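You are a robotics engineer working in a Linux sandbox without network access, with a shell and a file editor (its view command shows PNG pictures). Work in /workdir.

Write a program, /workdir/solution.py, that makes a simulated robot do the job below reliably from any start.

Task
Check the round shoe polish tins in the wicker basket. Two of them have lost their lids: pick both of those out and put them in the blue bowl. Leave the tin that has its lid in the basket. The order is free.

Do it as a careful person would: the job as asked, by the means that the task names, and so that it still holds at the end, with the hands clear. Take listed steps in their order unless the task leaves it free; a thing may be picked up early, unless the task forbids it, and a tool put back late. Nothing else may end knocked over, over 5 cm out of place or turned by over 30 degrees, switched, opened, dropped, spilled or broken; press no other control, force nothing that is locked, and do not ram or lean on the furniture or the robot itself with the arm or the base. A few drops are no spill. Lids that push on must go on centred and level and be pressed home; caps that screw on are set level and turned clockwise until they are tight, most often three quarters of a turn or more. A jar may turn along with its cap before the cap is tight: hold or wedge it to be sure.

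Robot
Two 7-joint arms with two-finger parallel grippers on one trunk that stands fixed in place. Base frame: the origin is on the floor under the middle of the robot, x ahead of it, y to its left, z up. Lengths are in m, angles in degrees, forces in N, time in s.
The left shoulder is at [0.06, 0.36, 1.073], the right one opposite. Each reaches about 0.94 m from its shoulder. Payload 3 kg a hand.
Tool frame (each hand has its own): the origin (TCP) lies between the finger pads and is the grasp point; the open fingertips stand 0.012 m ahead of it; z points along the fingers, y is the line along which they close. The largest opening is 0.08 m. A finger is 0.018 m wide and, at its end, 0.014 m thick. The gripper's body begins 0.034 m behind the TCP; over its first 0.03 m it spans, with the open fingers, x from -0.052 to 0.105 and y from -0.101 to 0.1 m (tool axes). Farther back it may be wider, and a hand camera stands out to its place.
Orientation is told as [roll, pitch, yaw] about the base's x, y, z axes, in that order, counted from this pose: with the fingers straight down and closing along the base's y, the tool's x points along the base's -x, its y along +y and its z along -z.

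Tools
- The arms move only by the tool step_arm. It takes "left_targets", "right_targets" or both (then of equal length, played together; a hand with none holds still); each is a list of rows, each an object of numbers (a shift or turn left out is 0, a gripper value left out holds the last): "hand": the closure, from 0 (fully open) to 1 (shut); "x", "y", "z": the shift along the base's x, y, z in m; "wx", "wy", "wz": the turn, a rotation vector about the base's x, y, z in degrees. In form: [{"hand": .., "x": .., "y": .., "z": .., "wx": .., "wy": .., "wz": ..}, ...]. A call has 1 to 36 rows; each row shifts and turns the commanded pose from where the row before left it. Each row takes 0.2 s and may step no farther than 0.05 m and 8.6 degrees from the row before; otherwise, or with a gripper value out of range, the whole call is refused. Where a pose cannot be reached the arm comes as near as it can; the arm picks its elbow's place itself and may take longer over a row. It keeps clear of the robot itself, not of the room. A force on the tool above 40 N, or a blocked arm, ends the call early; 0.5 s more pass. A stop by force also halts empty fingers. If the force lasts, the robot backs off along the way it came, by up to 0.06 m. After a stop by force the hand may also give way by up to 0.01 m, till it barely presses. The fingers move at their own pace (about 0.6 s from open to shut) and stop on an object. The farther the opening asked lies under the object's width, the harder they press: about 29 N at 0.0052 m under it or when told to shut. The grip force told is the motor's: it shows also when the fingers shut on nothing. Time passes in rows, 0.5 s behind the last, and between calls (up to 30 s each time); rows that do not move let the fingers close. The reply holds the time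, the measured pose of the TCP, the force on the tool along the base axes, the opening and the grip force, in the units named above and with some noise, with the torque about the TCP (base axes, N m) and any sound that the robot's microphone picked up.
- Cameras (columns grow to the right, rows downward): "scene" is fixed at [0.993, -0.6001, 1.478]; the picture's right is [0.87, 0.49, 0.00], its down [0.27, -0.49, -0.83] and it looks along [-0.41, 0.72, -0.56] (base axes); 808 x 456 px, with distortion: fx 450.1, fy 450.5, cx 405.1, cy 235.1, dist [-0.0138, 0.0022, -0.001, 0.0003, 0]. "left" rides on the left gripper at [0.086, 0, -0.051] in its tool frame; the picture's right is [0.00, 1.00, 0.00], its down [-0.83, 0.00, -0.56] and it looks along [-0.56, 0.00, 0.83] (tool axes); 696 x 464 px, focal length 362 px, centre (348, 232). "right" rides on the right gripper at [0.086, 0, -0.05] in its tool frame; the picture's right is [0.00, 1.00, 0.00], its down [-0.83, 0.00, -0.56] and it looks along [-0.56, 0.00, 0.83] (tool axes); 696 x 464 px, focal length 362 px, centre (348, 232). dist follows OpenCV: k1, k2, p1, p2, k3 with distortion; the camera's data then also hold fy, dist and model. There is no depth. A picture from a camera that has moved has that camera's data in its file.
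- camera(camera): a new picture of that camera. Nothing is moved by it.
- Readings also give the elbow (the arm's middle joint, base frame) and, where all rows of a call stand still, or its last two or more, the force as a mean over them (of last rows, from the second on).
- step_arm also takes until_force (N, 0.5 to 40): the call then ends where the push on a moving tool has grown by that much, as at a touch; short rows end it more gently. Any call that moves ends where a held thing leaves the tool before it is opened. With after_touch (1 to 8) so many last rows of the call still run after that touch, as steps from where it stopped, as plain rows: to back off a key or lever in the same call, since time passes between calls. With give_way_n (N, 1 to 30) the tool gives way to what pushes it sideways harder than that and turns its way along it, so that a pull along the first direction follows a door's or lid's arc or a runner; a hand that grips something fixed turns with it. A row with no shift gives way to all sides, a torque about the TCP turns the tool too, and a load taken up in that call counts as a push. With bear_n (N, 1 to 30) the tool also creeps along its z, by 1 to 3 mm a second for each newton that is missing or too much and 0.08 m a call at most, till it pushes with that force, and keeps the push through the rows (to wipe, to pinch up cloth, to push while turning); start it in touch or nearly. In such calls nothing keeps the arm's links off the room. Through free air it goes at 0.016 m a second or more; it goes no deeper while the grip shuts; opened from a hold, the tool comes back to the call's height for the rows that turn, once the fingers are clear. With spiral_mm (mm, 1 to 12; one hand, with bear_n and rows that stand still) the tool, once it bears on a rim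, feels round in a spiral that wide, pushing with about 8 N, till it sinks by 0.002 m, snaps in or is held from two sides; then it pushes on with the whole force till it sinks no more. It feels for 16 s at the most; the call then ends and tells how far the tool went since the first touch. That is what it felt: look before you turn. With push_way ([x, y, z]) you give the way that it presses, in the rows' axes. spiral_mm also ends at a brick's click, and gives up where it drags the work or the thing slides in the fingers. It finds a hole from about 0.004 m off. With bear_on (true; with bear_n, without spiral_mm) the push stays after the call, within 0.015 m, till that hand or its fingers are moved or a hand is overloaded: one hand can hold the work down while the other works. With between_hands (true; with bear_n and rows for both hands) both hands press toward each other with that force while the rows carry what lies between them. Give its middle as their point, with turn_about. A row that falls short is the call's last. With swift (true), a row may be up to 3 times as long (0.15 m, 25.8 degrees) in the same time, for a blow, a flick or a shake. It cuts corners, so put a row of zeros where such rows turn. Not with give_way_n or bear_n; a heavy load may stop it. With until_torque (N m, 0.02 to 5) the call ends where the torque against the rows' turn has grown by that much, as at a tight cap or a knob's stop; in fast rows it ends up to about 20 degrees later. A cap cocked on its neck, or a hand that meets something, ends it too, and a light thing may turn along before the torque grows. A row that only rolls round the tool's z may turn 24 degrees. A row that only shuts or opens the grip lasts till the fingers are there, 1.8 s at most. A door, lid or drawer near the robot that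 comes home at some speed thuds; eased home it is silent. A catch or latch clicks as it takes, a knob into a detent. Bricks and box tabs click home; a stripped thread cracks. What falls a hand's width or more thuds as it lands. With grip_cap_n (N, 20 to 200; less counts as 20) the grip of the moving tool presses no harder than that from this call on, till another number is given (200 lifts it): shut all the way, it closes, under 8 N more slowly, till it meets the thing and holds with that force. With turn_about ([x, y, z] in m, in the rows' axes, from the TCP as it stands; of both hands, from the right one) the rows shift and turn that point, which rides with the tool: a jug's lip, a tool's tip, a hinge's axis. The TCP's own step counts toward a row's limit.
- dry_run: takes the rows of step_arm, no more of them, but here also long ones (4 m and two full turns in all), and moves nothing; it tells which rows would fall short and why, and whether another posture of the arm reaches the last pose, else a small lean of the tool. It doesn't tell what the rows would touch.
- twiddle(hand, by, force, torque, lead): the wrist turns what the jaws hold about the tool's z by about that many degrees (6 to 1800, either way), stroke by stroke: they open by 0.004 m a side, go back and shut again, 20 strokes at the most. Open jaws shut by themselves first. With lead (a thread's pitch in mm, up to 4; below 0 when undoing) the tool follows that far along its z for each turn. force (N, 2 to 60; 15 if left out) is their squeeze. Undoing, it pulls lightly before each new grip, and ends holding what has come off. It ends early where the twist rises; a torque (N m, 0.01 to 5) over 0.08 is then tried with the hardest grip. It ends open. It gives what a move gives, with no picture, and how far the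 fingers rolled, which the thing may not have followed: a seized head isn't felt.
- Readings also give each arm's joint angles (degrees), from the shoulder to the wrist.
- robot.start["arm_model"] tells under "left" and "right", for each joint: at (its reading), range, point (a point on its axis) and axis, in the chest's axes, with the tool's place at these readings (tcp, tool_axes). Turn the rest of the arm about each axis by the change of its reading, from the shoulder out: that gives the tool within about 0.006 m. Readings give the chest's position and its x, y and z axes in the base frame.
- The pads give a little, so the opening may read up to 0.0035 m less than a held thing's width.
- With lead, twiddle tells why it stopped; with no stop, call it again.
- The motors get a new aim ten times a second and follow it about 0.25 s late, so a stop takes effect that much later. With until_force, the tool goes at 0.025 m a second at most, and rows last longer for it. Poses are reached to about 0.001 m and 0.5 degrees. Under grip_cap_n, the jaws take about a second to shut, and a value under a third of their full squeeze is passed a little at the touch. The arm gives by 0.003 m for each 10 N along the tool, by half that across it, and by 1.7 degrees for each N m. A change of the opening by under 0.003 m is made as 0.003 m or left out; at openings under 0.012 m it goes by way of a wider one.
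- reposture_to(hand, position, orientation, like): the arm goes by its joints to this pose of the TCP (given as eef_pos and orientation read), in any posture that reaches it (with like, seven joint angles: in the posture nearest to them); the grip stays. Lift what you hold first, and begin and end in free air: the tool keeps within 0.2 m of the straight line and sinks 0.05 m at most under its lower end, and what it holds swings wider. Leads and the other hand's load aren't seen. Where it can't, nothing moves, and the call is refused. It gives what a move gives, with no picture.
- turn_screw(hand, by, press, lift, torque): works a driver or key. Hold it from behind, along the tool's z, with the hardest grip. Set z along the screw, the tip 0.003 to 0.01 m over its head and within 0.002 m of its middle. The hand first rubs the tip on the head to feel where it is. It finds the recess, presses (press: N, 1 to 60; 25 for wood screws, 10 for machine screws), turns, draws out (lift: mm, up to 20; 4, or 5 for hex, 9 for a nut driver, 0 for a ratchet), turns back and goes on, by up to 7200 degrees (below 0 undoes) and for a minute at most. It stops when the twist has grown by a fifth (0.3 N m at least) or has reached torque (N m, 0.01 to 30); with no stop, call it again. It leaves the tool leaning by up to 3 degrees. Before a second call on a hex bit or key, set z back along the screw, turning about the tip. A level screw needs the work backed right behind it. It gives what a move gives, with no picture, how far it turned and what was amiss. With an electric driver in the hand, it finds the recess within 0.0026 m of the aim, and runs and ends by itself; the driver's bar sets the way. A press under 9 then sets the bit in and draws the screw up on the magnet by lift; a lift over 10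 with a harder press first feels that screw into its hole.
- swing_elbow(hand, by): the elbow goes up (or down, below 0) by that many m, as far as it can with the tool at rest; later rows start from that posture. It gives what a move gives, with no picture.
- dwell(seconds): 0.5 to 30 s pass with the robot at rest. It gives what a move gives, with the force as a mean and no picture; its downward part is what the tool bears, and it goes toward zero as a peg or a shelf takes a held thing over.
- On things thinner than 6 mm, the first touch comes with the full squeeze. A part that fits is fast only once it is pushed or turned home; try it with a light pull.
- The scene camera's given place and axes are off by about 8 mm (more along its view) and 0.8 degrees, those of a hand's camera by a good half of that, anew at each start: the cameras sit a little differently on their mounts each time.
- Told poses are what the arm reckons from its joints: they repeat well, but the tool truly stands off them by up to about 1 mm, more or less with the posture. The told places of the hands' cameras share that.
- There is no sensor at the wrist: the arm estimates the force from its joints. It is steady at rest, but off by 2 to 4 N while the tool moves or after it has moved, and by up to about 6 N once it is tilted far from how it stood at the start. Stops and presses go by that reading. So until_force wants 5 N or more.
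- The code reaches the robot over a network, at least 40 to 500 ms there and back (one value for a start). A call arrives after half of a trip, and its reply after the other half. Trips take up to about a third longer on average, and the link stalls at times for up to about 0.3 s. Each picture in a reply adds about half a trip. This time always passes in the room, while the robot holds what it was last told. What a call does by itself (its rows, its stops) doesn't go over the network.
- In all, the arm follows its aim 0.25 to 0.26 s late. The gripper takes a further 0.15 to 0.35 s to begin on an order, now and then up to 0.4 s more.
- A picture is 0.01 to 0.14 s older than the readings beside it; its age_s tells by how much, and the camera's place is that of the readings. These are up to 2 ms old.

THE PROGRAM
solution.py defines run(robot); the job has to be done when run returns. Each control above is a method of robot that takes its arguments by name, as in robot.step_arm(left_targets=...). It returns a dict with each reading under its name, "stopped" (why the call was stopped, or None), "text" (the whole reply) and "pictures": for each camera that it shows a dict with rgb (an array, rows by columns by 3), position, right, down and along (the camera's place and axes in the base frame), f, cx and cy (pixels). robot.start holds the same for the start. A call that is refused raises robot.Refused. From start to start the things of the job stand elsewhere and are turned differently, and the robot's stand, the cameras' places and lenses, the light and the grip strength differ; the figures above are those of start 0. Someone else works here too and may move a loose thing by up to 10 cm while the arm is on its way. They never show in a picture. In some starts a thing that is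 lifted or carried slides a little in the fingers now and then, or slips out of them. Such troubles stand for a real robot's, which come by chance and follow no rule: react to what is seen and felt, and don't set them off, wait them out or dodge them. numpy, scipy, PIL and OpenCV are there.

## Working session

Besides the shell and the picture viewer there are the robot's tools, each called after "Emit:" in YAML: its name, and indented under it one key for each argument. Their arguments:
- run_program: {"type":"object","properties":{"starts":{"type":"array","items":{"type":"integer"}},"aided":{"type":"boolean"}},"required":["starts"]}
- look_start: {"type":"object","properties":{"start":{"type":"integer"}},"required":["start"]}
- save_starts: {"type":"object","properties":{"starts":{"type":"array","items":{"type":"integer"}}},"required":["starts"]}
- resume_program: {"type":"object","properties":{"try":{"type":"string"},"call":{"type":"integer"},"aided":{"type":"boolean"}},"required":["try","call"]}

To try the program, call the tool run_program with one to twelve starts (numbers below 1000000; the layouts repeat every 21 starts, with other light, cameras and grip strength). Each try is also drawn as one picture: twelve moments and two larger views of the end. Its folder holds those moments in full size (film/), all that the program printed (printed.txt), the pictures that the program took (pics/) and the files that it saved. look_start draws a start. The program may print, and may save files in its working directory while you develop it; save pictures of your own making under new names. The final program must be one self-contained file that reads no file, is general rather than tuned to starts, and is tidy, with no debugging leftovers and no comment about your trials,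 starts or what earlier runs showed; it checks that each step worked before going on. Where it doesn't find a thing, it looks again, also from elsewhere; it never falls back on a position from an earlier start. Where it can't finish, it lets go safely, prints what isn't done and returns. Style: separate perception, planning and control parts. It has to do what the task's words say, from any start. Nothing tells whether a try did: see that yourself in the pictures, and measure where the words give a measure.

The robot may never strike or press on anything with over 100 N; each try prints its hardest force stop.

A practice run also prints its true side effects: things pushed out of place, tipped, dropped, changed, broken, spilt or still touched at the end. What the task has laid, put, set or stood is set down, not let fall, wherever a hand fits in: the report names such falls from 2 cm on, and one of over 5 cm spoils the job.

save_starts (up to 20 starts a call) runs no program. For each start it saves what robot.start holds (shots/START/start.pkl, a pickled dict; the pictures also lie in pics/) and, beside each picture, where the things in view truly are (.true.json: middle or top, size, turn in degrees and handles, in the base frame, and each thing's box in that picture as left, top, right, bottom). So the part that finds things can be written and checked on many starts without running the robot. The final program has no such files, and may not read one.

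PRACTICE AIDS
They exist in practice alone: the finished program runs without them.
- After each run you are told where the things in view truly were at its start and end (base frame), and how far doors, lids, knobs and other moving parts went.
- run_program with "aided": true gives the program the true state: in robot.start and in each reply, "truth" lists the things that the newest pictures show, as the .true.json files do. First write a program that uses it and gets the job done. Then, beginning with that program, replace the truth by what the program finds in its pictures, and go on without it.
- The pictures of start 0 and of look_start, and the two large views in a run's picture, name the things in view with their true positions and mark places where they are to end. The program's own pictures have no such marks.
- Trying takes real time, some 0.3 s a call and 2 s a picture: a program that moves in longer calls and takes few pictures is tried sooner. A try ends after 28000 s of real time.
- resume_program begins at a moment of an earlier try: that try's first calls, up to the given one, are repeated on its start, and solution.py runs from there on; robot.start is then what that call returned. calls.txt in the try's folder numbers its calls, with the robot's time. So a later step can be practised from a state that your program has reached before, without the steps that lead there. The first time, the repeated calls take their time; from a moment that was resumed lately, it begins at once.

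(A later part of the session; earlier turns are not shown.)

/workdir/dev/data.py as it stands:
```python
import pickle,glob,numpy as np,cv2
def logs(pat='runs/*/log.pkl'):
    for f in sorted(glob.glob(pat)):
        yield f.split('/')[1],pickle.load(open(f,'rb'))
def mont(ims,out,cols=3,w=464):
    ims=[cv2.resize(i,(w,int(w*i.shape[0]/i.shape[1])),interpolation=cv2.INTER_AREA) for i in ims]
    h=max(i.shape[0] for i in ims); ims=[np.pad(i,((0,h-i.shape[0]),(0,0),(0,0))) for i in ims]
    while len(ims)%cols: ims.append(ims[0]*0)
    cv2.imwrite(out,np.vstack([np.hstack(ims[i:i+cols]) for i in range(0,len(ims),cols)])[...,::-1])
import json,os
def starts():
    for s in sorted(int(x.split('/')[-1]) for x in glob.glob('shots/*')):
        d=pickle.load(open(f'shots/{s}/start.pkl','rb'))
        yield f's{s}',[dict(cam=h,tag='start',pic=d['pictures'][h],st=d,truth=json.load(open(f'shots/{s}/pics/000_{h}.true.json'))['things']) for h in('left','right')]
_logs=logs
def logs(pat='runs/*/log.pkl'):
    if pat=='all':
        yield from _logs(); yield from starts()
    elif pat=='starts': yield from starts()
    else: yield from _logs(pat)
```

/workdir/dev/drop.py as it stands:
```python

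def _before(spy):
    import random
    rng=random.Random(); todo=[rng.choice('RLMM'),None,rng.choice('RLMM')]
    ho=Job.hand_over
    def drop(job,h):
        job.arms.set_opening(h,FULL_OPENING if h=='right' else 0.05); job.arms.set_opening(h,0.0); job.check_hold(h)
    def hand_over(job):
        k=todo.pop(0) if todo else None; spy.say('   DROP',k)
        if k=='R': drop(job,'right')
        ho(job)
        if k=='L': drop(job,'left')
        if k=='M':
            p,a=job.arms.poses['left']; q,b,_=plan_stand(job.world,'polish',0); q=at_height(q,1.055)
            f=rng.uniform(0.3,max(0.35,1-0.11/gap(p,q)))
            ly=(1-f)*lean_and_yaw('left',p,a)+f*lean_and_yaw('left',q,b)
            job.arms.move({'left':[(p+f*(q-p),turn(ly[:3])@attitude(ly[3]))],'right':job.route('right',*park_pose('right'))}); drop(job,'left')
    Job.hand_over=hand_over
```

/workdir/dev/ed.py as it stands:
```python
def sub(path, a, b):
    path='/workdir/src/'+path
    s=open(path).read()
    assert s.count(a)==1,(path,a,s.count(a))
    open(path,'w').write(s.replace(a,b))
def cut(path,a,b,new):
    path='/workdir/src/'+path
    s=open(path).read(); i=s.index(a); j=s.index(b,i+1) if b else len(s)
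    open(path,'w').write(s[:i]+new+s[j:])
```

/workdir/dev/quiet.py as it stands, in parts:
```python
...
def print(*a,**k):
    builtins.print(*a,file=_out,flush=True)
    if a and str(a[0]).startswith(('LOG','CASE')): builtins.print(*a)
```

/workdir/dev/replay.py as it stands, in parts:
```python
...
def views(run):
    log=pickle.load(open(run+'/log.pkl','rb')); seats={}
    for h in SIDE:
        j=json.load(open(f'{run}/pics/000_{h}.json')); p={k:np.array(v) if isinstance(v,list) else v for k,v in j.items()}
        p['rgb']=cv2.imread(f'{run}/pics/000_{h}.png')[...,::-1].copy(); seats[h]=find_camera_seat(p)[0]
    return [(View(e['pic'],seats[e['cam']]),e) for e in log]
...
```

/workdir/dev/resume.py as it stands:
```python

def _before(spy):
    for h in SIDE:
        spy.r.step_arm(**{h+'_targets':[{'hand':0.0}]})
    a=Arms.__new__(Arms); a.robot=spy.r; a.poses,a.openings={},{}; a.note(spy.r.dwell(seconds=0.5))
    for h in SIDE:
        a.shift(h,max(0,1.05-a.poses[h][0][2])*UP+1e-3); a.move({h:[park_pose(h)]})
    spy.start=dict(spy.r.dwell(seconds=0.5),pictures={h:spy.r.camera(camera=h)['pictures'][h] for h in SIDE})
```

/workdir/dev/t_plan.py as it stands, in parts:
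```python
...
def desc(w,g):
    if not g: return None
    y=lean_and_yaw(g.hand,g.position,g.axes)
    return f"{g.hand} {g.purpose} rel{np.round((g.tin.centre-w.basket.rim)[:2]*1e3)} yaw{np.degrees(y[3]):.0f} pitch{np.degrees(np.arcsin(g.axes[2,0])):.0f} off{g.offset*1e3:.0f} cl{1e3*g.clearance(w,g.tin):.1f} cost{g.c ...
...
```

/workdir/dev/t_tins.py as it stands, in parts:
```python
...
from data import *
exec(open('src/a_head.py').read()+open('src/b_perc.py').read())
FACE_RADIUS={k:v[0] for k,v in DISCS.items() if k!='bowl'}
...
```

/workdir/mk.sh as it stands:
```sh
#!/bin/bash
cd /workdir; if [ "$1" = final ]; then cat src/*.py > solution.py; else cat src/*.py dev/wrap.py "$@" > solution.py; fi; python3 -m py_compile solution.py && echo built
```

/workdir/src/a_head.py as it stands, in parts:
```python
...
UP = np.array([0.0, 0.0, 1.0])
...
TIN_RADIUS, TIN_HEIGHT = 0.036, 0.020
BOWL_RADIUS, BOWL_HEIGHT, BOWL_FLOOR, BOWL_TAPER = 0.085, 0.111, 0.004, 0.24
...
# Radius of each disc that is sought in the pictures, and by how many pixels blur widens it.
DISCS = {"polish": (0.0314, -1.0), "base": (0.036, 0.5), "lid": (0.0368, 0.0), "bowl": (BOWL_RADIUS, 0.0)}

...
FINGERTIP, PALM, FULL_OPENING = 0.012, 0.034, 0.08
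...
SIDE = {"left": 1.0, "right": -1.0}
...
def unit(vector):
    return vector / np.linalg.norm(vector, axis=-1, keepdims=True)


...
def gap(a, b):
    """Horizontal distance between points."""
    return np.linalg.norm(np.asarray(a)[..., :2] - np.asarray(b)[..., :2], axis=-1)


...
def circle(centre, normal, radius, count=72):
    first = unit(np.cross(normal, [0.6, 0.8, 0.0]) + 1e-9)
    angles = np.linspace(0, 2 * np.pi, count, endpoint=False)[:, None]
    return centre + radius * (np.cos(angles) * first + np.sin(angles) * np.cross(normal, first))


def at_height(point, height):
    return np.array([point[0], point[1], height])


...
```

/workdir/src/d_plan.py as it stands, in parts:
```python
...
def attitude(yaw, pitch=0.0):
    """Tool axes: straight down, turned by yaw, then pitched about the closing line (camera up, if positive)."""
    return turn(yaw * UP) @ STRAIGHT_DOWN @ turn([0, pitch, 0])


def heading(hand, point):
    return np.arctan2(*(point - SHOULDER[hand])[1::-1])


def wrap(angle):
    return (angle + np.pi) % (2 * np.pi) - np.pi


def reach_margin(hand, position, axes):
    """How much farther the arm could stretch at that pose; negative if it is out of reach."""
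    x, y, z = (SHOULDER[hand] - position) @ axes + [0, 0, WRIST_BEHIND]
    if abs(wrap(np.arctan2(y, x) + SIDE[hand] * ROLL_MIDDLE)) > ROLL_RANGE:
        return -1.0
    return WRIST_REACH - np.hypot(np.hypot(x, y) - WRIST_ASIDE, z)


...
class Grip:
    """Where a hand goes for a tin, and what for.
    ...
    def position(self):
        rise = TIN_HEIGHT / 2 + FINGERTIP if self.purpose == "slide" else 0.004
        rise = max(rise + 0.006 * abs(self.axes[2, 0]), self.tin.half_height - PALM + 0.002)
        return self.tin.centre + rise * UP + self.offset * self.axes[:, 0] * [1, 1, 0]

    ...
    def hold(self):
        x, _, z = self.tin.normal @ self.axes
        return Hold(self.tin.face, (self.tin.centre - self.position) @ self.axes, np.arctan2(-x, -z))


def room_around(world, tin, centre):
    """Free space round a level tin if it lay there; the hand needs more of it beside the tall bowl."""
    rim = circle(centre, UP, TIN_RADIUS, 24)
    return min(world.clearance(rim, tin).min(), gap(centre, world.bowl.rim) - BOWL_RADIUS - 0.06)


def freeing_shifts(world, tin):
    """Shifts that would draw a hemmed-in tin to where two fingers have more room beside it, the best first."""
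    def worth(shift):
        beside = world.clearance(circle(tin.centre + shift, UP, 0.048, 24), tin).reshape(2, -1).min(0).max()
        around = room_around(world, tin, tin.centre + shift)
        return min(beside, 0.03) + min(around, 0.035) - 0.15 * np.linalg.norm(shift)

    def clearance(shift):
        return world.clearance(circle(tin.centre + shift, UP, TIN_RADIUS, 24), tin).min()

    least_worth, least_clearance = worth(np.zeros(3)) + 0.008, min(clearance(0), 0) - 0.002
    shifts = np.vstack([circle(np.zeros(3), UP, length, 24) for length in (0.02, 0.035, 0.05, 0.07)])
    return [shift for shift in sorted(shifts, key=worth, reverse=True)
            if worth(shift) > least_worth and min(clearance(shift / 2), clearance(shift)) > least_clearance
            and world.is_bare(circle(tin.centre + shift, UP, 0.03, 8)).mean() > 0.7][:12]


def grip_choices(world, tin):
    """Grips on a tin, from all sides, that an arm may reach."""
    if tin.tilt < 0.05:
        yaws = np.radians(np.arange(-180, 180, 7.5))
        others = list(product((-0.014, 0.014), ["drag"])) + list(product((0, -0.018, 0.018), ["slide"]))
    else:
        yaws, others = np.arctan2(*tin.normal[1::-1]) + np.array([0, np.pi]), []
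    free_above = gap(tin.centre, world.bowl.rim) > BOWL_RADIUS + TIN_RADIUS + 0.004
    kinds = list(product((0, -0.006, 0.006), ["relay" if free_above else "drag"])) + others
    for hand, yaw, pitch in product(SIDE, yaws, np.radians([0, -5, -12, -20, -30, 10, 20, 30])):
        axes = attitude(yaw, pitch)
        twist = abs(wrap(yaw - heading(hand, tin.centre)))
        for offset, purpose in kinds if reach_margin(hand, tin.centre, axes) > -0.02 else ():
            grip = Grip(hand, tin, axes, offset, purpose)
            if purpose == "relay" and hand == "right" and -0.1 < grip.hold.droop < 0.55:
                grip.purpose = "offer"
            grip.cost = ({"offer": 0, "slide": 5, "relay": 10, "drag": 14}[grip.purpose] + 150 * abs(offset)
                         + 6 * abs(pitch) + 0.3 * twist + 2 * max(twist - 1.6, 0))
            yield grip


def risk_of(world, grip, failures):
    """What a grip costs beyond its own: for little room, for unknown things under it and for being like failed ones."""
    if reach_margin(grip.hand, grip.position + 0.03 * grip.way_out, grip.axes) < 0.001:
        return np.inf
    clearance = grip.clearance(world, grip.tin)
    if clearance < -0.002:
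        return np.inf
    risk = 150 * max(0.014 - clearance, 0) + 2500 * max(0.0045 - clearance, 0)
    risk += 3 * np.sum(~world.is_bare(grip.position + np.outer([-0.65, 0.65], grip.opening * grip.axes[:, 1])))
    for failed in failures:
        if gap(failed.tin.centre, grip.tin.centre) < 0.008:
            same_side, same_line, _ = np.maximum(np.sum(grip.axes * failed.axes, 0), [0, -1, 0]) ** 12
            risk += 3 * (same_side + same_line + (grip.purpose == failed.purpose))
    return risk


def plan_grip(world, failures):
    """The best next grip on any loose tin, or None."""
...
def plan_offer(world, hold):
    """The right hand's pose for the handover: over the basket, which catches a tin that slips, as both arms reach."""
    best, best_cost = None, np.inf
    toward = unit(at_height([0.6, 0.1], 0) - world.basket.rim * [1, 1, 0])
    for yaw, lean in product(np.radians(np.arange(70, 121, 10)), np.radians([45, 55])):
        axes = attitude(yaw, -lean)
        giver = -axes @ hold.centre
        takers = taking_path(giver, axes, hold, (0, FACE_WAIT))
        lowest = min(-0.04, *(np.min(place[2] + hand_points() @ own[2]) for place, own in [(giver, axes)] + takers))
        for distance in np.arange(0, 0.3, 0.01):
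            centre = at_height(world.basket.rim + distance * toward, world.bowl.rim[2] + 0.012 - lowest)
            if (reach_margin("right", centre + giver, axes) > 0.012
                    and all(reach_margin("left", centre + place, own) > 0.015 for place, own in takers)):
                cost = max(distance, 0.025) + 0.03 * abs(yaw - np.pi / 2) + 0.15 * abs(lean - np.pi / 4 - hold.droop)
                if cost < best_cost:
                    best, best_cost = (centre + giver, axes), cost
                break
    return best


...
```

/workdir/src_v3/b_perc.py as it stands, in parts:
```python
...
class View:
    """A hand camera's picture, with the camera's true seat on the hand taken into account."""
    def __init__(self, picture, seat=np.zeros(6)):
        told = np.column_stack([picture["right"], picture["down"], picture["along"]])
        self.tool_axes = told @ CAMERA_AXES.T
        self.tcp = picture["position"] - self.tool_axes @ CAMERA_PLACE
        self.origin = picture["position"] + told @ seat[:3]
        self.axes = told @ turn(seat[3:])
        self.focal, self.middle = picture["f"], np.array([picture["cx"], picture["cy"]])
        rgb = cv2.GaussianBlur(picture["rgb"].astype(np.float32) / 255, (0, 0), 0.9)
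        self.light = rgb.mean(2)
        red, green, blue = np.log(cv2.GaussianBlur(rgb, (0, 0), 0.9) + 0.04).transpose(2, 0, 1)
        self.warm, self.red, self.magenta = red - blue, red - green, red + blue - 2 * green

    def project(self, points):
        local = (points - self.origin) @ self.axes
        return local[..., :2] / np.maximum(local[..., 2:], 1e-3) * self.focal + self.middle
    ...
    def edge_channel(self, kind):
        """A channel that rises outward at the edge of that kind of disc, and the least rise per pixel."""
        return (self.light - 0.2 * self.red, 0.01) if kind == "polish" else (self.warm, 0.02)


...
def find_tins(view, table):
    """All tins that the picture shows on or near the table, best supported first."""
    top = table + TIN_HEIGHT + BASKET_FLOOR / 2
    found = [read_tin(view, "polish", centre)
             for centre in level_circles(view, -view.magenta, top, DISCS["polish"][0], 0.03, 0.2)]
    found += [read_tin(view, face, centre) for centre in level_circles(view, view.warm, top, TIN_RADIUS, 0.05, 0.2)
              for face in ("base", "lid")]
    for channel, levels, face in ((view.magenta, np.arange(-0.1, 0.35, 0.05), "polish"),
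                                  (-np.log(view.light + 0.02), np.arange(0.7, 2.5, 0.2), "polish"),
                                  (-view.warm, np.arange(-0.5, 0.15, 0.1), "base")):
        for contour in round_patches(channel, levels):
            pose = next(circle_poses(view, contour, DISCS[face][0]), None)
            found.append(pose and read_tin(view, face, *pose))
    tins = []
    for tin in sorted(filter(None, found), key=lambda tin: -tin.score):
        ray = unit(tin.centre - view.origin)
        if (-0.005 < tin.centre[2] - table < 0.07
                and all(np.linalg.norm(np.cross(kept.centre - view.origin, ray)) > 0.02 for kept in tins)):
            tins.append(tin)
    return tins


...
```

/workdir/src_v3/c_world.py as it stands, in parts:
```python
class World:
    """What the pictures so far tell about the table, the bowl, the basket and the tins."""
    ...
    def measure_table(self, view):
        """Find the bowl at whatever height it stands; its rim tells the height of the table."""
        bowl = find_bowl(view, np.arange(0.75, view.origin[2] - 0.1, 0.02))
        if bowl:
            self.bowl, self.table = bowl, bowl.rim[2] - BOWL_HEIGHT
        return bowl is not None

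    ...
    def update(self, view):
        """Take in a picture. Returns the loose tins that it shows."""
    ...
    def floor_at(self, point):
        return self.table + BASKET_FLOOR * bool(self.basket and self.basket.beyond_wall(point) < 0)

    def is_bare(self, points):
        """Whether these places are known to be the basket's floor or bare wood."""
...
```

View /tmp/m.png

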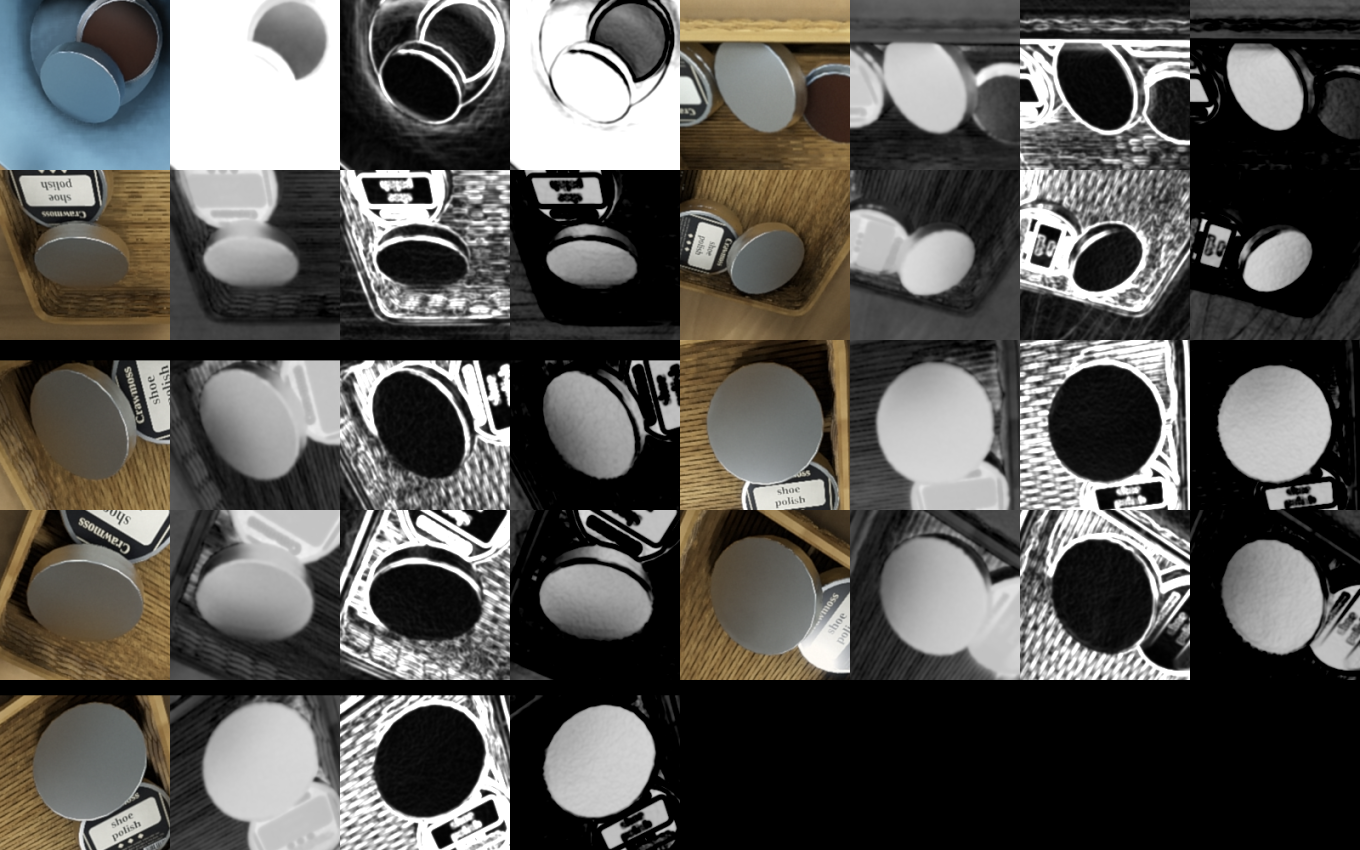

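```bash
cd /workdir; cp -r src src_v4; python3 - <<'E'
import sys; sys.path.insert(0,'dev')
from ed import *
sub('b_perc.py','''red - green, red + blue - 2 * green
''','''red - green, red + blue - 2 * green
        texture = cv2.GaussianBlur(np.hypot(*np.gradient(np.log(self.light + 0.05))), (0, 0), 1.0)
        self.rough = self.warm + np.minimum(8 * texture, 0.5)   # low on plain metal only
''')
sub('b_perc.py','''        return (self.light - 0.2 * self.red, 0.01) if kind == "polish" else (self.warm, 0.02)
''','''        if kind == "polish":
            return self.light - 0.2 * self.red, 0.01
        return (self.rough, 0.03) if kind == "base" else (self.warm, 0.02)
''')
sub('b_perc.py','(-view.warm, np.arange(-0.5, 0.15, 0.1), "base")','(-view.rough, np.arange(-0.8, 0.0, 0.1), "base")')
sub('a_head.py','"base": (0.036, 0.5)','"base": (0.036, -2.0)')
E
cat >> dev/t_base.py <<'E'
    def err(o):
        key,n,i,pic,seat,t=o; v=View(pic,seat); c=np.array(t['centre'])
        m=[x for x in find_tins(v,0.86) if np.linalg.norm(x.centre-c)<0.025]
        if not m: return None
        e=min([m[0].centre-c]+([m[0].other_pose[0]-c] if m[0].other_pose else []),key=np.linalg.norm)
        return [np.linalg.norm(c-v.origin),*(e@v.axes*1e3),e@unit(c-v.origin)*1e3,m[0].score,t['tilt']]
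    E=np.array([e for e in map(err,[o for o in O if o[5]['tilt']>90]) if e])
    for lo,hi in((0,0.14),(0.14,0.22),(0.22,0.4)):
        for s in (E[:,6]>172,E[:,6]<=172):
            F=E[s&(E[:,0]>lo)&(E[:,0]<hi)]
            if len(F): print(lo,len(F),np.round(np.median(F,0),2),np.round(F.std(0),2))
E
time OMP_NUM_THREADS=1 python3 dev/t_base.py
```

```text
[(('base', False, 'ok'), 36), (('base', True, 'miss'), 14), (('base', True, 'ok'), 35), (('base', True, 'tilt'), 1), (('polish', True, 'face'), 1), (('polish', True, 'miss'), 15), (('polish', True, 'ok'), 55)]
Counter({('023_start12', 'polish', True, 'miss'): 7, ('011_start0', 'base', True, 'miss'): 6, ('011_start9', 'base', True, 'miss'): 6, ('016_start93', 'polish', True, 'miss'): 6, ('023_start2', 'base', True, 'miss'): 2, ('023_start2', 'base', True, 'tilt'): 1, ('023_start3', 'polish', True, 'miss'): 1, ('023_start7', 'polish', True, 'miss'): 1, ('023_start7', 'polish', True, 'face'): 1})
0 9 [ 1.20e-01 -6.90e-01  1.53e+00  1.26e+00  1.63e+00  9.00e-01  1.80e+02] [0.   0.82 1.04 0.55 0.41 0.05 0.  ]
0.14 12 [ 2.00e-01  7.00e-02 -1.80e-01  2.90e+00  2.86e+00  8.70e-01  1.80e+02] [0.   1.01 1.3  3.07 3.11 0.12 0.  ]
0.14 24 [2.00e-01 1.10e-01 3.80e-01 1.71e+00 1.68e+00 8.50e-01 1.55e+02] [0.01 0.33 0.6  1.15 1.19 0.06 1.65]
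0.22 15 [  0.26   0.55  -0.47   5.09   5.33   0.79 180.  ] [0.02 1.32 1.36 3.09 3.11 0.1  0.  ]
0.22 12 [  0.27  -0.79   0.47   3.34   3.46   0.83 155.  ] [0.03 1.89 2.01 3.92 4.13 0.06 1.86]
real	0m35.822s
user	0m49.612s
sys	0m3.738s
```

View /tmp/m.png

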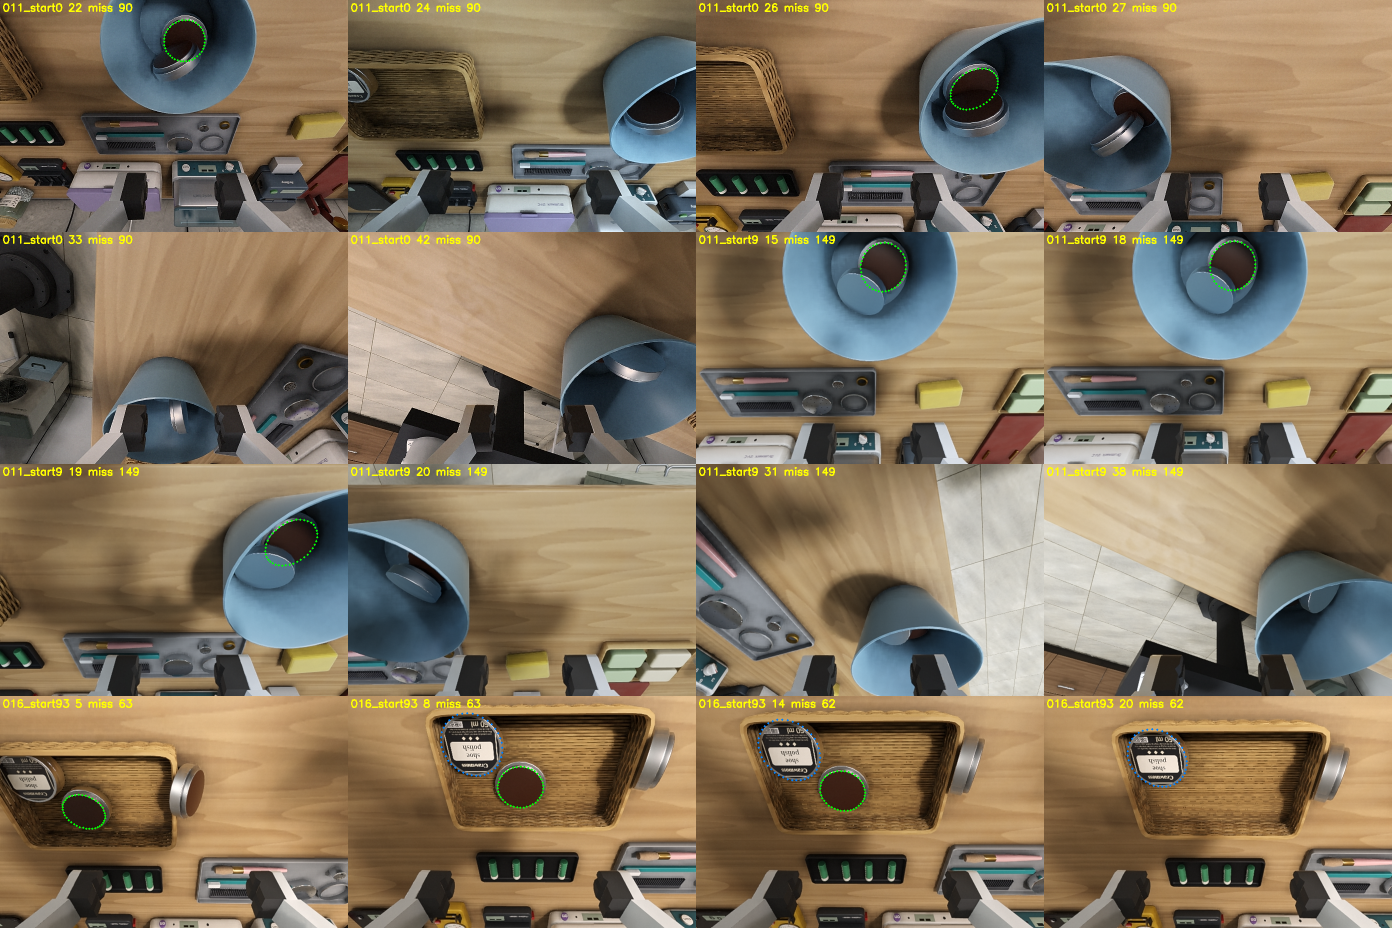

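```bash
cd /workdir; for s in 2 3 5 7 12 18; do echo == $s; grep -E -B1 -A14 "DROP [RLM]" runs/023_start$s/dev_out.txt | grep -E "DROP|offer R|thud" | cut -c1-120; grep -A8 thud runs/023_start$s/dev_out.txt | grep LOOK | awk 'NR==1||NR%2==0' | head -4| sed 's/.*LOOK//' | cut -c1-130; done; cat dev/t_plan.py
```

```text
== 2
21 t46 offer R 18 [0.7052, -0.1034, 1.0293] [0, -45, 90] w 0.0704 F [1, 1, 0] 
   DROP R
22 t47 hand_over R 1 [0.7053, -0.1038, 1.0294] [0, -45, 90] w 0.08 F [1, 1, 1]  heard: thud
73 t152 offer R 17 [0.7041, -0.1033, 1.0292] [0, -45, 90] w 0.0702 F [2, -1, 0] 
   DROP L
81 t167 hand_over L 1 [0.7048, -0.0849, 1.0446] [-44, 0, 0] w 0.0499 F [-2, 1, 1]  heard: thud
 right #8 [0.729, -0.027, 0.875]/0 [0.703, 0.18, 0.915]/0 [0.709, -0.002, 0.908]/24
 right #9 [0.729, -0.027, 0.875]/0 [0.703, 0.18, 0.915]/0 [0.709, -0.002, 0.908]/24
== 3
15 t40 offer R 27 [0.7082, -0.1016, 1.0303] [0, -45, 90] w 0.0709 F [-1, 2, 1] 
   DROP M
74 t184 offer R 19 [0.7089, -0.1034, 1.0314] [0, -45, 90] w 0.0719 F [0, 0, 3] 
   DROP L
82 t199 hand_over L 1 [0.709, -0.0835, 1.0441] [-45, 0, 0] w 0.05 F [0, 1, 1]  heard: thud
 right #18 [0.723, -0.149, 0.889]/24 [0.719, 0.239, 0.915]/0 [0.734, 0.235, 0.874]/0
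== 5
37 t68 offer R 29 [0.7743, -0.137, 1.0312] [0, -45, 100] w 0.0705 F [-2, 0, 0] 
   DROP R
38 t69 hand_over R 1 [0.7745, -0.1374, 1.031] [0, -45, 100] w 0.08 F [-2, 1, 0]  heard: thud
50 t94 offer R 23 [0.778, -0.1429, 1.0314] [0, -45, 100] w 0.0709 F [-3, 0, -1] 
96 t179 offer R 21 [0.7789, -0.1452, 1.031] [0, -45, 100] w 0.0711 F [-2, 1, -1] 
   DROP L
104 t191 hand_over L 1 [0.7756, -0.1252, 1.0459] [-46, 0, 10] w 0.0499 F [-2, 2, 3]  heard: thud
 right #11 [0.763, -0.083, 0.875]/180 [0.766, 0.262, 0.915]/0 [0.802, -0.17, 0.875]/0
 right #12 [0.763, -0.083, 0.875]/180 [0.766, 0.262, 0.915]/0 [0.802, -0.17, 0.875]/0
 right #23 [0.781, -0.134, 0.875]/180 [0.766, 0.262, 0.915]/0 [0.771, 0.254, 0.874]/0
== 7
43 t80 offer R 17 [0.6615, -0.202, 1.0306] [0, -45, 90] w 0.0698 F [0, -2, -1] 
   DROP L
51 t94 hand_over L 1 [0.6603, -0.1823, 1.0469] [-44, 0, 0] w 0.05 F [-2, 1, 1]  heard: thud
 right #15 [0.669, -0.127, 0.875]/0 [0.665, 0.192, 0.915]/0 [0.702, -0.278, 0.894]/35
== 12
15 t37 offer R 23 [0.7565, -0.1416, 1.0295] [0, -45, 90] w 0.07 F [1, 0, 2] 
   DROP M
82 t190 offer R 19 [0.7528, -0.134, 1.0288] [0, -45, 90] w 0.0708 F [2, 0, -1] 
   DROP L
90 t205 hand_over L 1 [0.752, -0.1138, 1.0431] [-45, 0, 0] w 0.05 F [1, 0, -3]  heard: thud
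 right #22 [0.726, 0.137, 0.874]/0 [0.733, 0.118, 0.915]/0 [0.773, -0.216, 0.89]/27
== 18
15 t36 offer R 30 [0.7835, -0.1673, 1.0309] [0, -46, 110] w 0.071 F [0, 2, 1] 
   DROP M
24 t55 hand_over L 1 [0.7873, -0.0262, 1.0515] [-22, -4, 11] w 0.0499 F [0, -3, 2]  heard: thud
76 t176 offer R 20 [0.7798, -0.1574, 1.0314] [0, -45, 110] w 0.071 F [3, 0, 3] 
   DROP L
 right #6 [0.782, 0.021, 0.87]/0 [0.799, 0.132, 0.915]/0 [0.848, -0.248, 0.875]/0
import sys,time; sys.path.insert(0,'dev')
from data import *
exec(''.join(open(f).read() for f in sorted(glob.glob('src/*.py'))))
def layout(s):
    T={}
    for c in['scene','left','right']:
        for t in json.load(open(f'shots/{s}/pics/000_{c}.true.json'))['things']: T[(t['name'],tuple(t['centre']))]=t
    g=lambda n:[np.array(k[1]) for k in T if k[0]==n]
    w=World(); w.table=0.86; w.bowl=Bowl(at_height(g('drip bowl')[0],0.971))
    tins=sorted(g('brown shoe polish tin'),key=lambda c:-c[1]); b=tins[0]+[0.015,-0.055,0]
    w.basket=Basket(at_height(b,0.905),0.); w.loose=[Tin('polish',b+d,UP) for d in([-.015,.055,0],[.018,-.02,0])]; w.lidded=Tin('lid',b+[-.038,-.078,.003],UP)
    return w
def desc(w,g):
    if not g: return None
    y=lean_and_yaw(g.hand,g.position,g.axes)
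    return f"{g.hand} {g.purpose} rel{np.round((g.tin.centre-w.basket.rim)[:2]*1e3)} yaw{np.degrees(y[3]):.0f} pitch{np.degrees(np.arcsin(g.axes[2,0])):.0f} off{g.offset*1e3:.0f} cl{1e3*g.clearance(w,g.tin):.1f} cost{g.cost:.1f} {'' if g.shift is None else np.round(g.shift[:2]*1e3)}"
if __name__=='__main__':
  for s in range(20):
    w=layout(s); t0=time.time(); g=plan_grip(w,[]); d=desc(w,g); w.loose.remove(g.tin); g2=plan_grip(w,[]); o=plan_offer(w,g.hold)
    print(s,np.round(w.basket.rim[:2],2),np.round(w.bowl.rim[:2],2),d,'|',desc(w,g2),'| H',round(float(w.basket.beyond_wall(o[0])),3),round(o[0][2],3),np.round(np.degrees(lean_and_yaw('right',*o)[3])),np.round(np.degrees(np.arccos(-o[1][2,2]))),round(time.time()-t0,1))
```

```bash
cd /workdir; python3 - <<'E'
import sys; sys.path.insert(0,'dev')
from ed import *
sub('a_head.py','"base": (0.036, -2.0)','"base": (0.036, -2.8)')
cut('d_plan.py','''        rise = TIN_HEIGHT / 2 + FINGERTIP if self.purpose''','''        return self.tin.centre + rise''','''        rise = 0.004 + 0.006 * abs(self.axes[2, 0])
        if self.purpose == "slide":
            rise = (TIN_HEIGHT / 2 + np.abs(self.tin.normal @ self.axes) @ [0.008, 0, FINGERTIP]) / self.tin.normal[2]
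        rise = max(rise, self.tin.half_height - PALM + 0.002)
''')
cut('d_plan.py','def freeing_shifts','def risk_of','''def freeing_shifts(world, tin):
    """Shifts that would draw a hemmed-in tin to where two fingers have more room beside it, the best first."""
    centre = at_height(tin.centre, world.floor_at(tin.centre) + TIN_HEIGHT / 2)

    def worth(shift):
        beside = world.clearance(circle(centre + shift, UP, 0.048, 24), tin).reshape(2, -1).min(0).max()
        return min(beside, 0.03) + min(room_around(world, tin, centre + shift), 0.035) - 0.15 * np.linalg.norm(shift)

    def clearance(shift):
        return world.clearance(circle(centre + shift, UP, TIN_RADIUS, 24), tin).min()

    least_worth, least_clearance = worth(np.zeros(3)) + 0.008, min(clearance(0), 0) - 0.002
    shifts = np.vstack([circle(np.zeros(3), UP, length, 24) for length in (0.02, 0.035, 0.05, 0.07)])
    return [shift for shift in sorted(shifts, key=worth, reverse=True)
            if worth(shift) > least_worth and min(clearance(shift / 2), clearance(shift)) > least_clearance
            and world.floor_at(centre + shift) == world.floor_at(centre)
            and world.is_bare(circle(centre + shift, UP, 0.03, 8)).mean() > 0.7][:12]


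def grip_choices(world, tin):
    """Grips on a tin that an arm may reach: from all sides on a level one, across the slope on a leaning one."""
    free_above = gap(tin.centre, world.bowl.rim) > BOWL_RADIUS + TIN_RADIUS + 0.004
    kinds = list(product((0, -0.006, 0.006), ["relay" if free_above else "drag"]))
    if tin.tilt < 0.05:
        yaws = np.radians(np.arange(-180, 180, 7.5))
        kinds += [(-0.014, "drag"), (0.014, "drag"), (0, "slide"), (-0.018, "slide"), (0.018, "slide")]
    else:
        yaws = np.arctan2(*tin.normal[1::-1]) + np.array([0, np.pi])
        kinds += [(0, "slide")] * int(tin.tilt < 0.9)
    for hand, yaw, pitch in product(SIDE, yaws, np.radians([0, -5, -12, -20, -30, 10, 20, 30])):
        axes = attitude(yaw, pitch)
        twist = abs(wrap(yaw - heading(hand, tin.centre)))
        for offset, purpose in kinds if reach_margin(hand, tin.centre, axes) > -0.02 else ():
            grip = Grip(hand, tin, axes, offset, purpose)
            if purpose == "relay" and hand == "right" and -0.1 < grip.hold.droop < 0.55:
                grip.purpose = "offer"
            grip.cost = ({"offer": 0, "slide": 5, "relay": 10, "drag": 14}[grip.purpose] + 150 * abs(offset)
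                         + 6 * abs(pitch) + 0.3 * twist + 2 * max(twist - 1.6, 0))
            yield grip


''')
sub('d_plan.py','for distance in np.arange(0, 0.3, 0.01):','for distance in np.arange(0.02, 0.3, 0.01):')
sub('d_plan.py','cost = max(distance, 0.025) + 0.03','cost = distance + 0.03')
E
cat > /tmp/t.py <<'E'
import sys; sys.path.insert(0,'/workdir/dev')
from replay import *
from t_plan import desc
for run,idx in (('023_start2',[21,22,39,40]),('023_start7',[15,16,17]),('023_start12',[22,23]),('023_start3',[18,19])):
    V=views('runs/'+run); w=World(); w.measure_table(V[0][0]); w.update(V[1][0]); w.update(V[2][0]); w.loose=[]; w.tumbled=True
    for i in idx:
        w.update(V[i][0]); print(run,i,[(t.face,np.round(t.centre,3),round(np.degrees(t.tilt)),bool(t.other_pose)) for t in w.loose])
    w.loose=[t for t in w.loose if t.tilt>0.1]
    F=[]
    for k in range(3):
        g=plan_grip(w,F); print('   ',desc(w,g), g and np.round(g.position,3)); F+= [g] if g else []
E
python3 /tmp/t.py; grep -n "thud" runs/023_start{2,7,12}/dev_out.txt | cut -c1-60; sed -n '60,100p' runs/023_start2/calls.txt | cut -c1-100
```

```text
023_start2 21 [('base', array([ 0.723, -0.171,  0.889]), 25, True)]
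023_start2 22 [('base', array([ 0.723, -0.171,  0.889]), 25, True)]
023_start2 39 [('base', array([ 0.723, -0.171,  0.889]), 25, False)]
023_start2 40 [('base', array([ 0.723, -0.171,  0.888]), 25, False)]
    right slide rel[ 19. -73.] yaw11 pitch-20 off0 cl2.3 cost7.1 [-10.  69.] [ 0.723 -0.171  0.915]
    right slide rel[ 19. -73.] yaw11 pitch0 off0 cl1.4 cost5.0 [-10.  69.] [ 0.723 -0.171  0.915]
    left slide rel[ 19. -73.] yaw-169 pitch30 off0 cl2.8 cost10.2 [-10.  69.] [ 0.723 -0.171  0.914]
023_start7 15 [('polish', array([ 0.67 , -0.125,  0.875]), 0, False), ('polish', array([ 0.703, -0.277,  0.894]), 37, True)]
023_start7 16 [('polish', array([ 0.702, -0.278,  0.894]), 35, False), ('polish', array([ 0.668, -0.124,  0.874]), 0, False)]
023_start7 17 [('polish', array([ 0.67 , -0.126,  0.875]), 0, False), ('polish', array([ 0.702, -0.278,  0.894]), 35, False)]
    right slide rel[ 42. -78.] yaw0 pitch0 off0 cl6.4 cost5.0 [-27.  64.] [ 0.702 -0.278  0.923]
    right slide rel[ 42. -78.] yaw0 pitch0 off0 cl6.4 cost5.0 [-27.  64.] [ 0.702 -0.278  0.923]
    right slide rel[ 42. -78.] yaw180 pitch0 off0 cl6.4 cost8.8 [-27.  64.] [ 0.702 -0.278  0.923]
023_start12 22 [('polish', array([ 0.774, -0.217,  0.89 ]), 26, True)]
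023_start12 23 [('polish', array([ 0.773, -0.214,  0.89 ]), 26, False)]
    right slide rel[ 11. -66.] yaw14 pitch0 off0 cl8.4 cost5.0 [-10.  69.] [ 0.773 -0.214  0.917]
    right slide rel[ 11. -66.] yaw14 pitch0 off0 cl8.4 cost5.0 [-10.  69.] [ 0.773 -0.214  0.917]
    right slide rel[ 11. -66.] yaw194 pitch0 off0 cl8.4 cost8.9 [-10.  69.] [ 0.773 -0.214  0.917]
023_start3 18 [('polish', array([ 0.721, -0.15 ,  0.885]), 23, True)]
023_start3 19 [('polish', array([ 0.722, -0.15 ,  0.887]), 23, False)]
    right offer rel[ 13. -49.] yaw36 pitch0 off0 cl9.7 cost0.1  [ 0.722 -0.15   0.891]
    right offer rel[ 13. -49.] yaw36 pitch0 off0 cl9.7 cost0.1  [ 0.722 -0.15   0.891]
    right slide rel[ 13. -49.] yaw36 pitch20 off0 cl19.0 cost7.2 [-10.  69.] [ 0.722 -0.15   0.911]
runs/023_start2/dev_out.txt:25:22 t47 hand_over R 1 [0.7053,
runs/023_start2/dev_out.txt:90:81 t167 hand_over L 1 [0.7048
runs/023_start7/dev_out.txt:56:51 t94 hand_over L 1 [0.6603,
runs/023_start12/dev_out.txt:99:90 t205 hand_over L 1 [0.752
60 122.4 s step_arm
61 124.9 s step_arm
62 126.0 s step_arm
63 127.3 s step_arm
64 131.2 s step_arm
65 134.3 s step_arm
66 134.6 s camera
67 137.8 s step_arm
68 138.0 s camera
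69 143.2 s step_arm
70 143.4 s camera
71 146.0 s step_arm
72 147.8 s step_arm
73 151.9 s step_arm
74 153.4 s step_arm
75 157.7 s step_arm
76 157.9 s camera
77 161.4 s step_arm
78 162.7 s step_arm
79 164.0 s step_arm
80 165.9 s step_arm
81 167.2 s step_arm
82 168.9 s step_arm
83 169.8 s step_arm
84 171.3 s step_arm
85 172.4 s step_arm
86 174.3 s step_arm
87 177.6 s step_arm
88 181.7 s step_arm
89 181.9 s camera
90 183.4 s step_arm
91 183.6 s camera
92 186.8 s step_arm
93 189.3 s step_arm
94 189.6 s camera
95 192.6 s step_arm
96 197.0 s step_arm
97 197.2 s camera
98 202.0 s step_arm
99 205.7 s step_arm
100 205.9 s camera
```

```bash
cd /workdir; cat >> dev/resume.py <<'E'
    wi=World.__init__
    def init(w): wi(w); w.tumbled=True
    World.__init__=init
E
./mk.sh dev/resume.py; sed -n '56,63p' runs/023_start7/dev_out.txt | cut -c1-100
```

```text
built
51 t94 hand_over L 1 [0.6603, -0.1823, 1.0469] [-44, 0, 0] w 0.05 F [-2, 1, 1]  heard: thud
52 t95 hand_over L 1 [0.6603, -0.1823, 1.0468] [-44, 0, 0] w 0.0 F [-2, 1, 1] 
53 t96 hand_over>check_hold L 1 [0.6603, -0.1823, 1.0468] [-44, 0, 0] w 0.0 F [-2, 1, 2] 
54 t97 recover>free_hands L 1 [0.6603, -0.1823, 1.0468] [-44, 0, 0] w 0.038 F [-2, 1, 2] 
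55 t98 recover>free_hands L 2 [0.6591, -0.1262, 1.1029] [-44, 0, 0] w 0.038 F [-1, 1, 1] 
56 t100 recover>free_hands L 1 [0.6602, -0.1262, 1.1037] [-44, 0, 0] w 0.08 F [-2, 1, 1] 
57 t104 find_next_grip>look_at>travel>park L 15 [0.48, 0.4009, 1.203] [0, 0, 0] w 0.08 F [0, 1, 1] 
58 t108 find_next_grip>look_at>travel R 17 [0.6337, -0.1837, 1.0588] [0, 0, 0] w 0.0799 F [-1, -1, 2
```

Emit:
resume_program:
  try: "023_start2"
  call: 86
  aided: true

```text
start 2: the program ran to its end; ended at 291 s after 63 calls; force stops 0; side effects: none; picture: runs/025_start2/film.png
truly, at the start (base frame, m): brown shoe polish tin middle [0.688, -0.045, 0.875], turned -90.0 degrees; drip bowl middle [0.703, 0.18, 0.915], turned -90.0 degrees; brown shoe polish tin middle [0.721, -0.12, 0.875], turned -90.0 degrees; black shoe polish tin lid middle [0.665, -0.178, 0.883], turned -90.0 degrees; black shoe polish tin middle [0.665, -0.178, 0.875], turned -90.0 degrees; welcome basket middle [0.703, -0.1, 0.882], turned -90.0 degrees
truly, at the end (base frame, m): brown shoe polish tin middle [0.694, 0.204, 0.891], turned -104.0 degrees; drip bowl middle [0.703, 0.18, 0.915], turned -90.0 degrees; brown shoe polish tin middle [0.703, 0.165, 0.874], turned -11.0 degrees; black shoe polish tin lid middle [0.664, -0.179, 0.883], turned -90.0 degrees; black shoe polish tin middle [0.664, -0.179, 0.875], turned -90.0 degrees
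truly, parts that move: battery tester spring contact slides from 0 (shut) to 2 (open) mm: -0 at the start, -0 to -0 on the way, -0 at the end
Done: both lidless tins are in the bowl.
```

Emit:
resume_program:
  try: "023_start7"
  call: 56
  aided: true

```text
start 7: the program ran to its end; ended at 293 s after 105 calls; force stops 0; side effects: none; picture: runs/026_start7/film.png
truly, at the start (base frame, m): brown shoe polish tin middle [0.645, -0.145, 0.875], turned -90.0 degrees; drip bowl middle [0.665, 0.192, 0.915], turned 79.0 degrees; brown shoe polish tin middle [0.678, -0.22, 0.875], turned -90.0 degrees; make-up brush middle [0.827, 0.07, 0.872], turned -2.0 degrees; tap aerator middle [0.835, 0.25, 0.872], turned -90.0 degrees; cleaning tray middle [0.875, 0.15, 0.867], turned -90.0 degrees; toothbrush middle [0.87, 0.07, 0.873], turned -90.0 degrees; gold ring middle [0.835, 0.3, 0.868], turned -90.0 degrees; black shoe polish tin lid middle [0.622, -0.278, 0.883], turned -90.0 degrees; shower rose middle [0.9, 0.195, 0.872], turned -90.0 degrees; black shoe polish tin middle [0.622, -0.278, 0.875], turned -90.0 degrees; comb middle [0.92, 0.065, 0.867], turned -90.0 degrees; bangle middle [0.905, 0.28, 0.868], turned -90.0 degrees; welcome basket middle [0.66, -0.2, 0.882], turned -90.0 degrees
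truly, at the end (base frame, m): brown shoe polish tin middle [0.66, 0.188, 0.874], turned -57.0 degrees; drip bowl middle [0.665, 0.191, 0.915], turned 79.0 degrees; brown shoe polish tin middle [0.663, 0.17, 0.894], turned -147.0 degrees; black shoe polish tin lid middle [0.621, -0.278, 0.883], turned -90.0 degrees; black shoe polish tin middle [0.621, -0.278, 0.875], turned -90.0 degrees; welcome basket middle [0.66, -0.2, 0.882], turned -90.0 degrees
truly, parts that move: battery tester spring contact slides from 0 (shut) to 2 (open) mm: -0 at the start, -0 to -0 on the way, -0 at the end
Trying again: the tin slipped out of the right hand.
Done: both lidless tins are in the bowl.
```

Emit:
resume_program:
  try: "023_start12"
  call: 95
  aided: true

```text
start 12: the program ran to its end; ended at 336 s after 63 calls; force stops 0; side effects: none; picture: runs/027_start12/film.png
truly, at the start (base frame, m): brown shoe polish tin middle [0.747, -0.095, 0.875], turned -90.0 degrees; drip bowl middle [0.733, 0.118, 0.915], turned -91.0 degrees; brown shoe polish tin middle [0.78, -0.17, 0.875], turned -90.0 degrees; black shoe polish tin lid middle [0.724, -0.228, 0.883], turned -90.0 degrees; black shoe polish tin middle [0.724, -0.228, 0.875], turned -90.0 degrees; welcome basket middle [0.762, -0.15, 0.882], turned -90.0 degrees
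truly, at the end (base frame, m): brown shoe polish tin middle [0.726, 0.137, 0.874], turned -23.0 degrees; drip bowl middle [0.733, 0.118, 0.915], turned -91.0 degrees; brown shoe polish tin middle [0.742, 0.094, 0.889], turned 121.0 degrees; black shoe polish tin lid middle [0.723, -0.229, 0.883], turned -90.0 degrees; black shoe polish tin middle [0.723, -0.229, 0.875], turned -90.0 degrees
truly, parts that move: UV steriliser start button slides from 0 (shut) to 2 (open) mm: -0 at the start, -0 to -0 on the way, -0 at the end; battery charger switch turns from -7 (shut) to 7 (open) degrees: -7 at the start, -7 to -7 on the way, -7 at the end; battery tester spring contact slides from 0 (shut) to 2 (open) mm: -0 at the start, -0 to -0 on the way, -0 at the end; battery tester test button slides from 0 (shut) to 2 (open) mm: -0 at the start, -0 to -0 on the way, -0 at the end; battery charger spring contact slides from 0 (shut) to 2 (open) mm: -0 at the start, -0 to -0 on the way, -0 at the end
Done: both lidless tins are in the bowl.
```

```bash
cd /workdir; ./mk.sh dev/drop.py
```

```text
built
```

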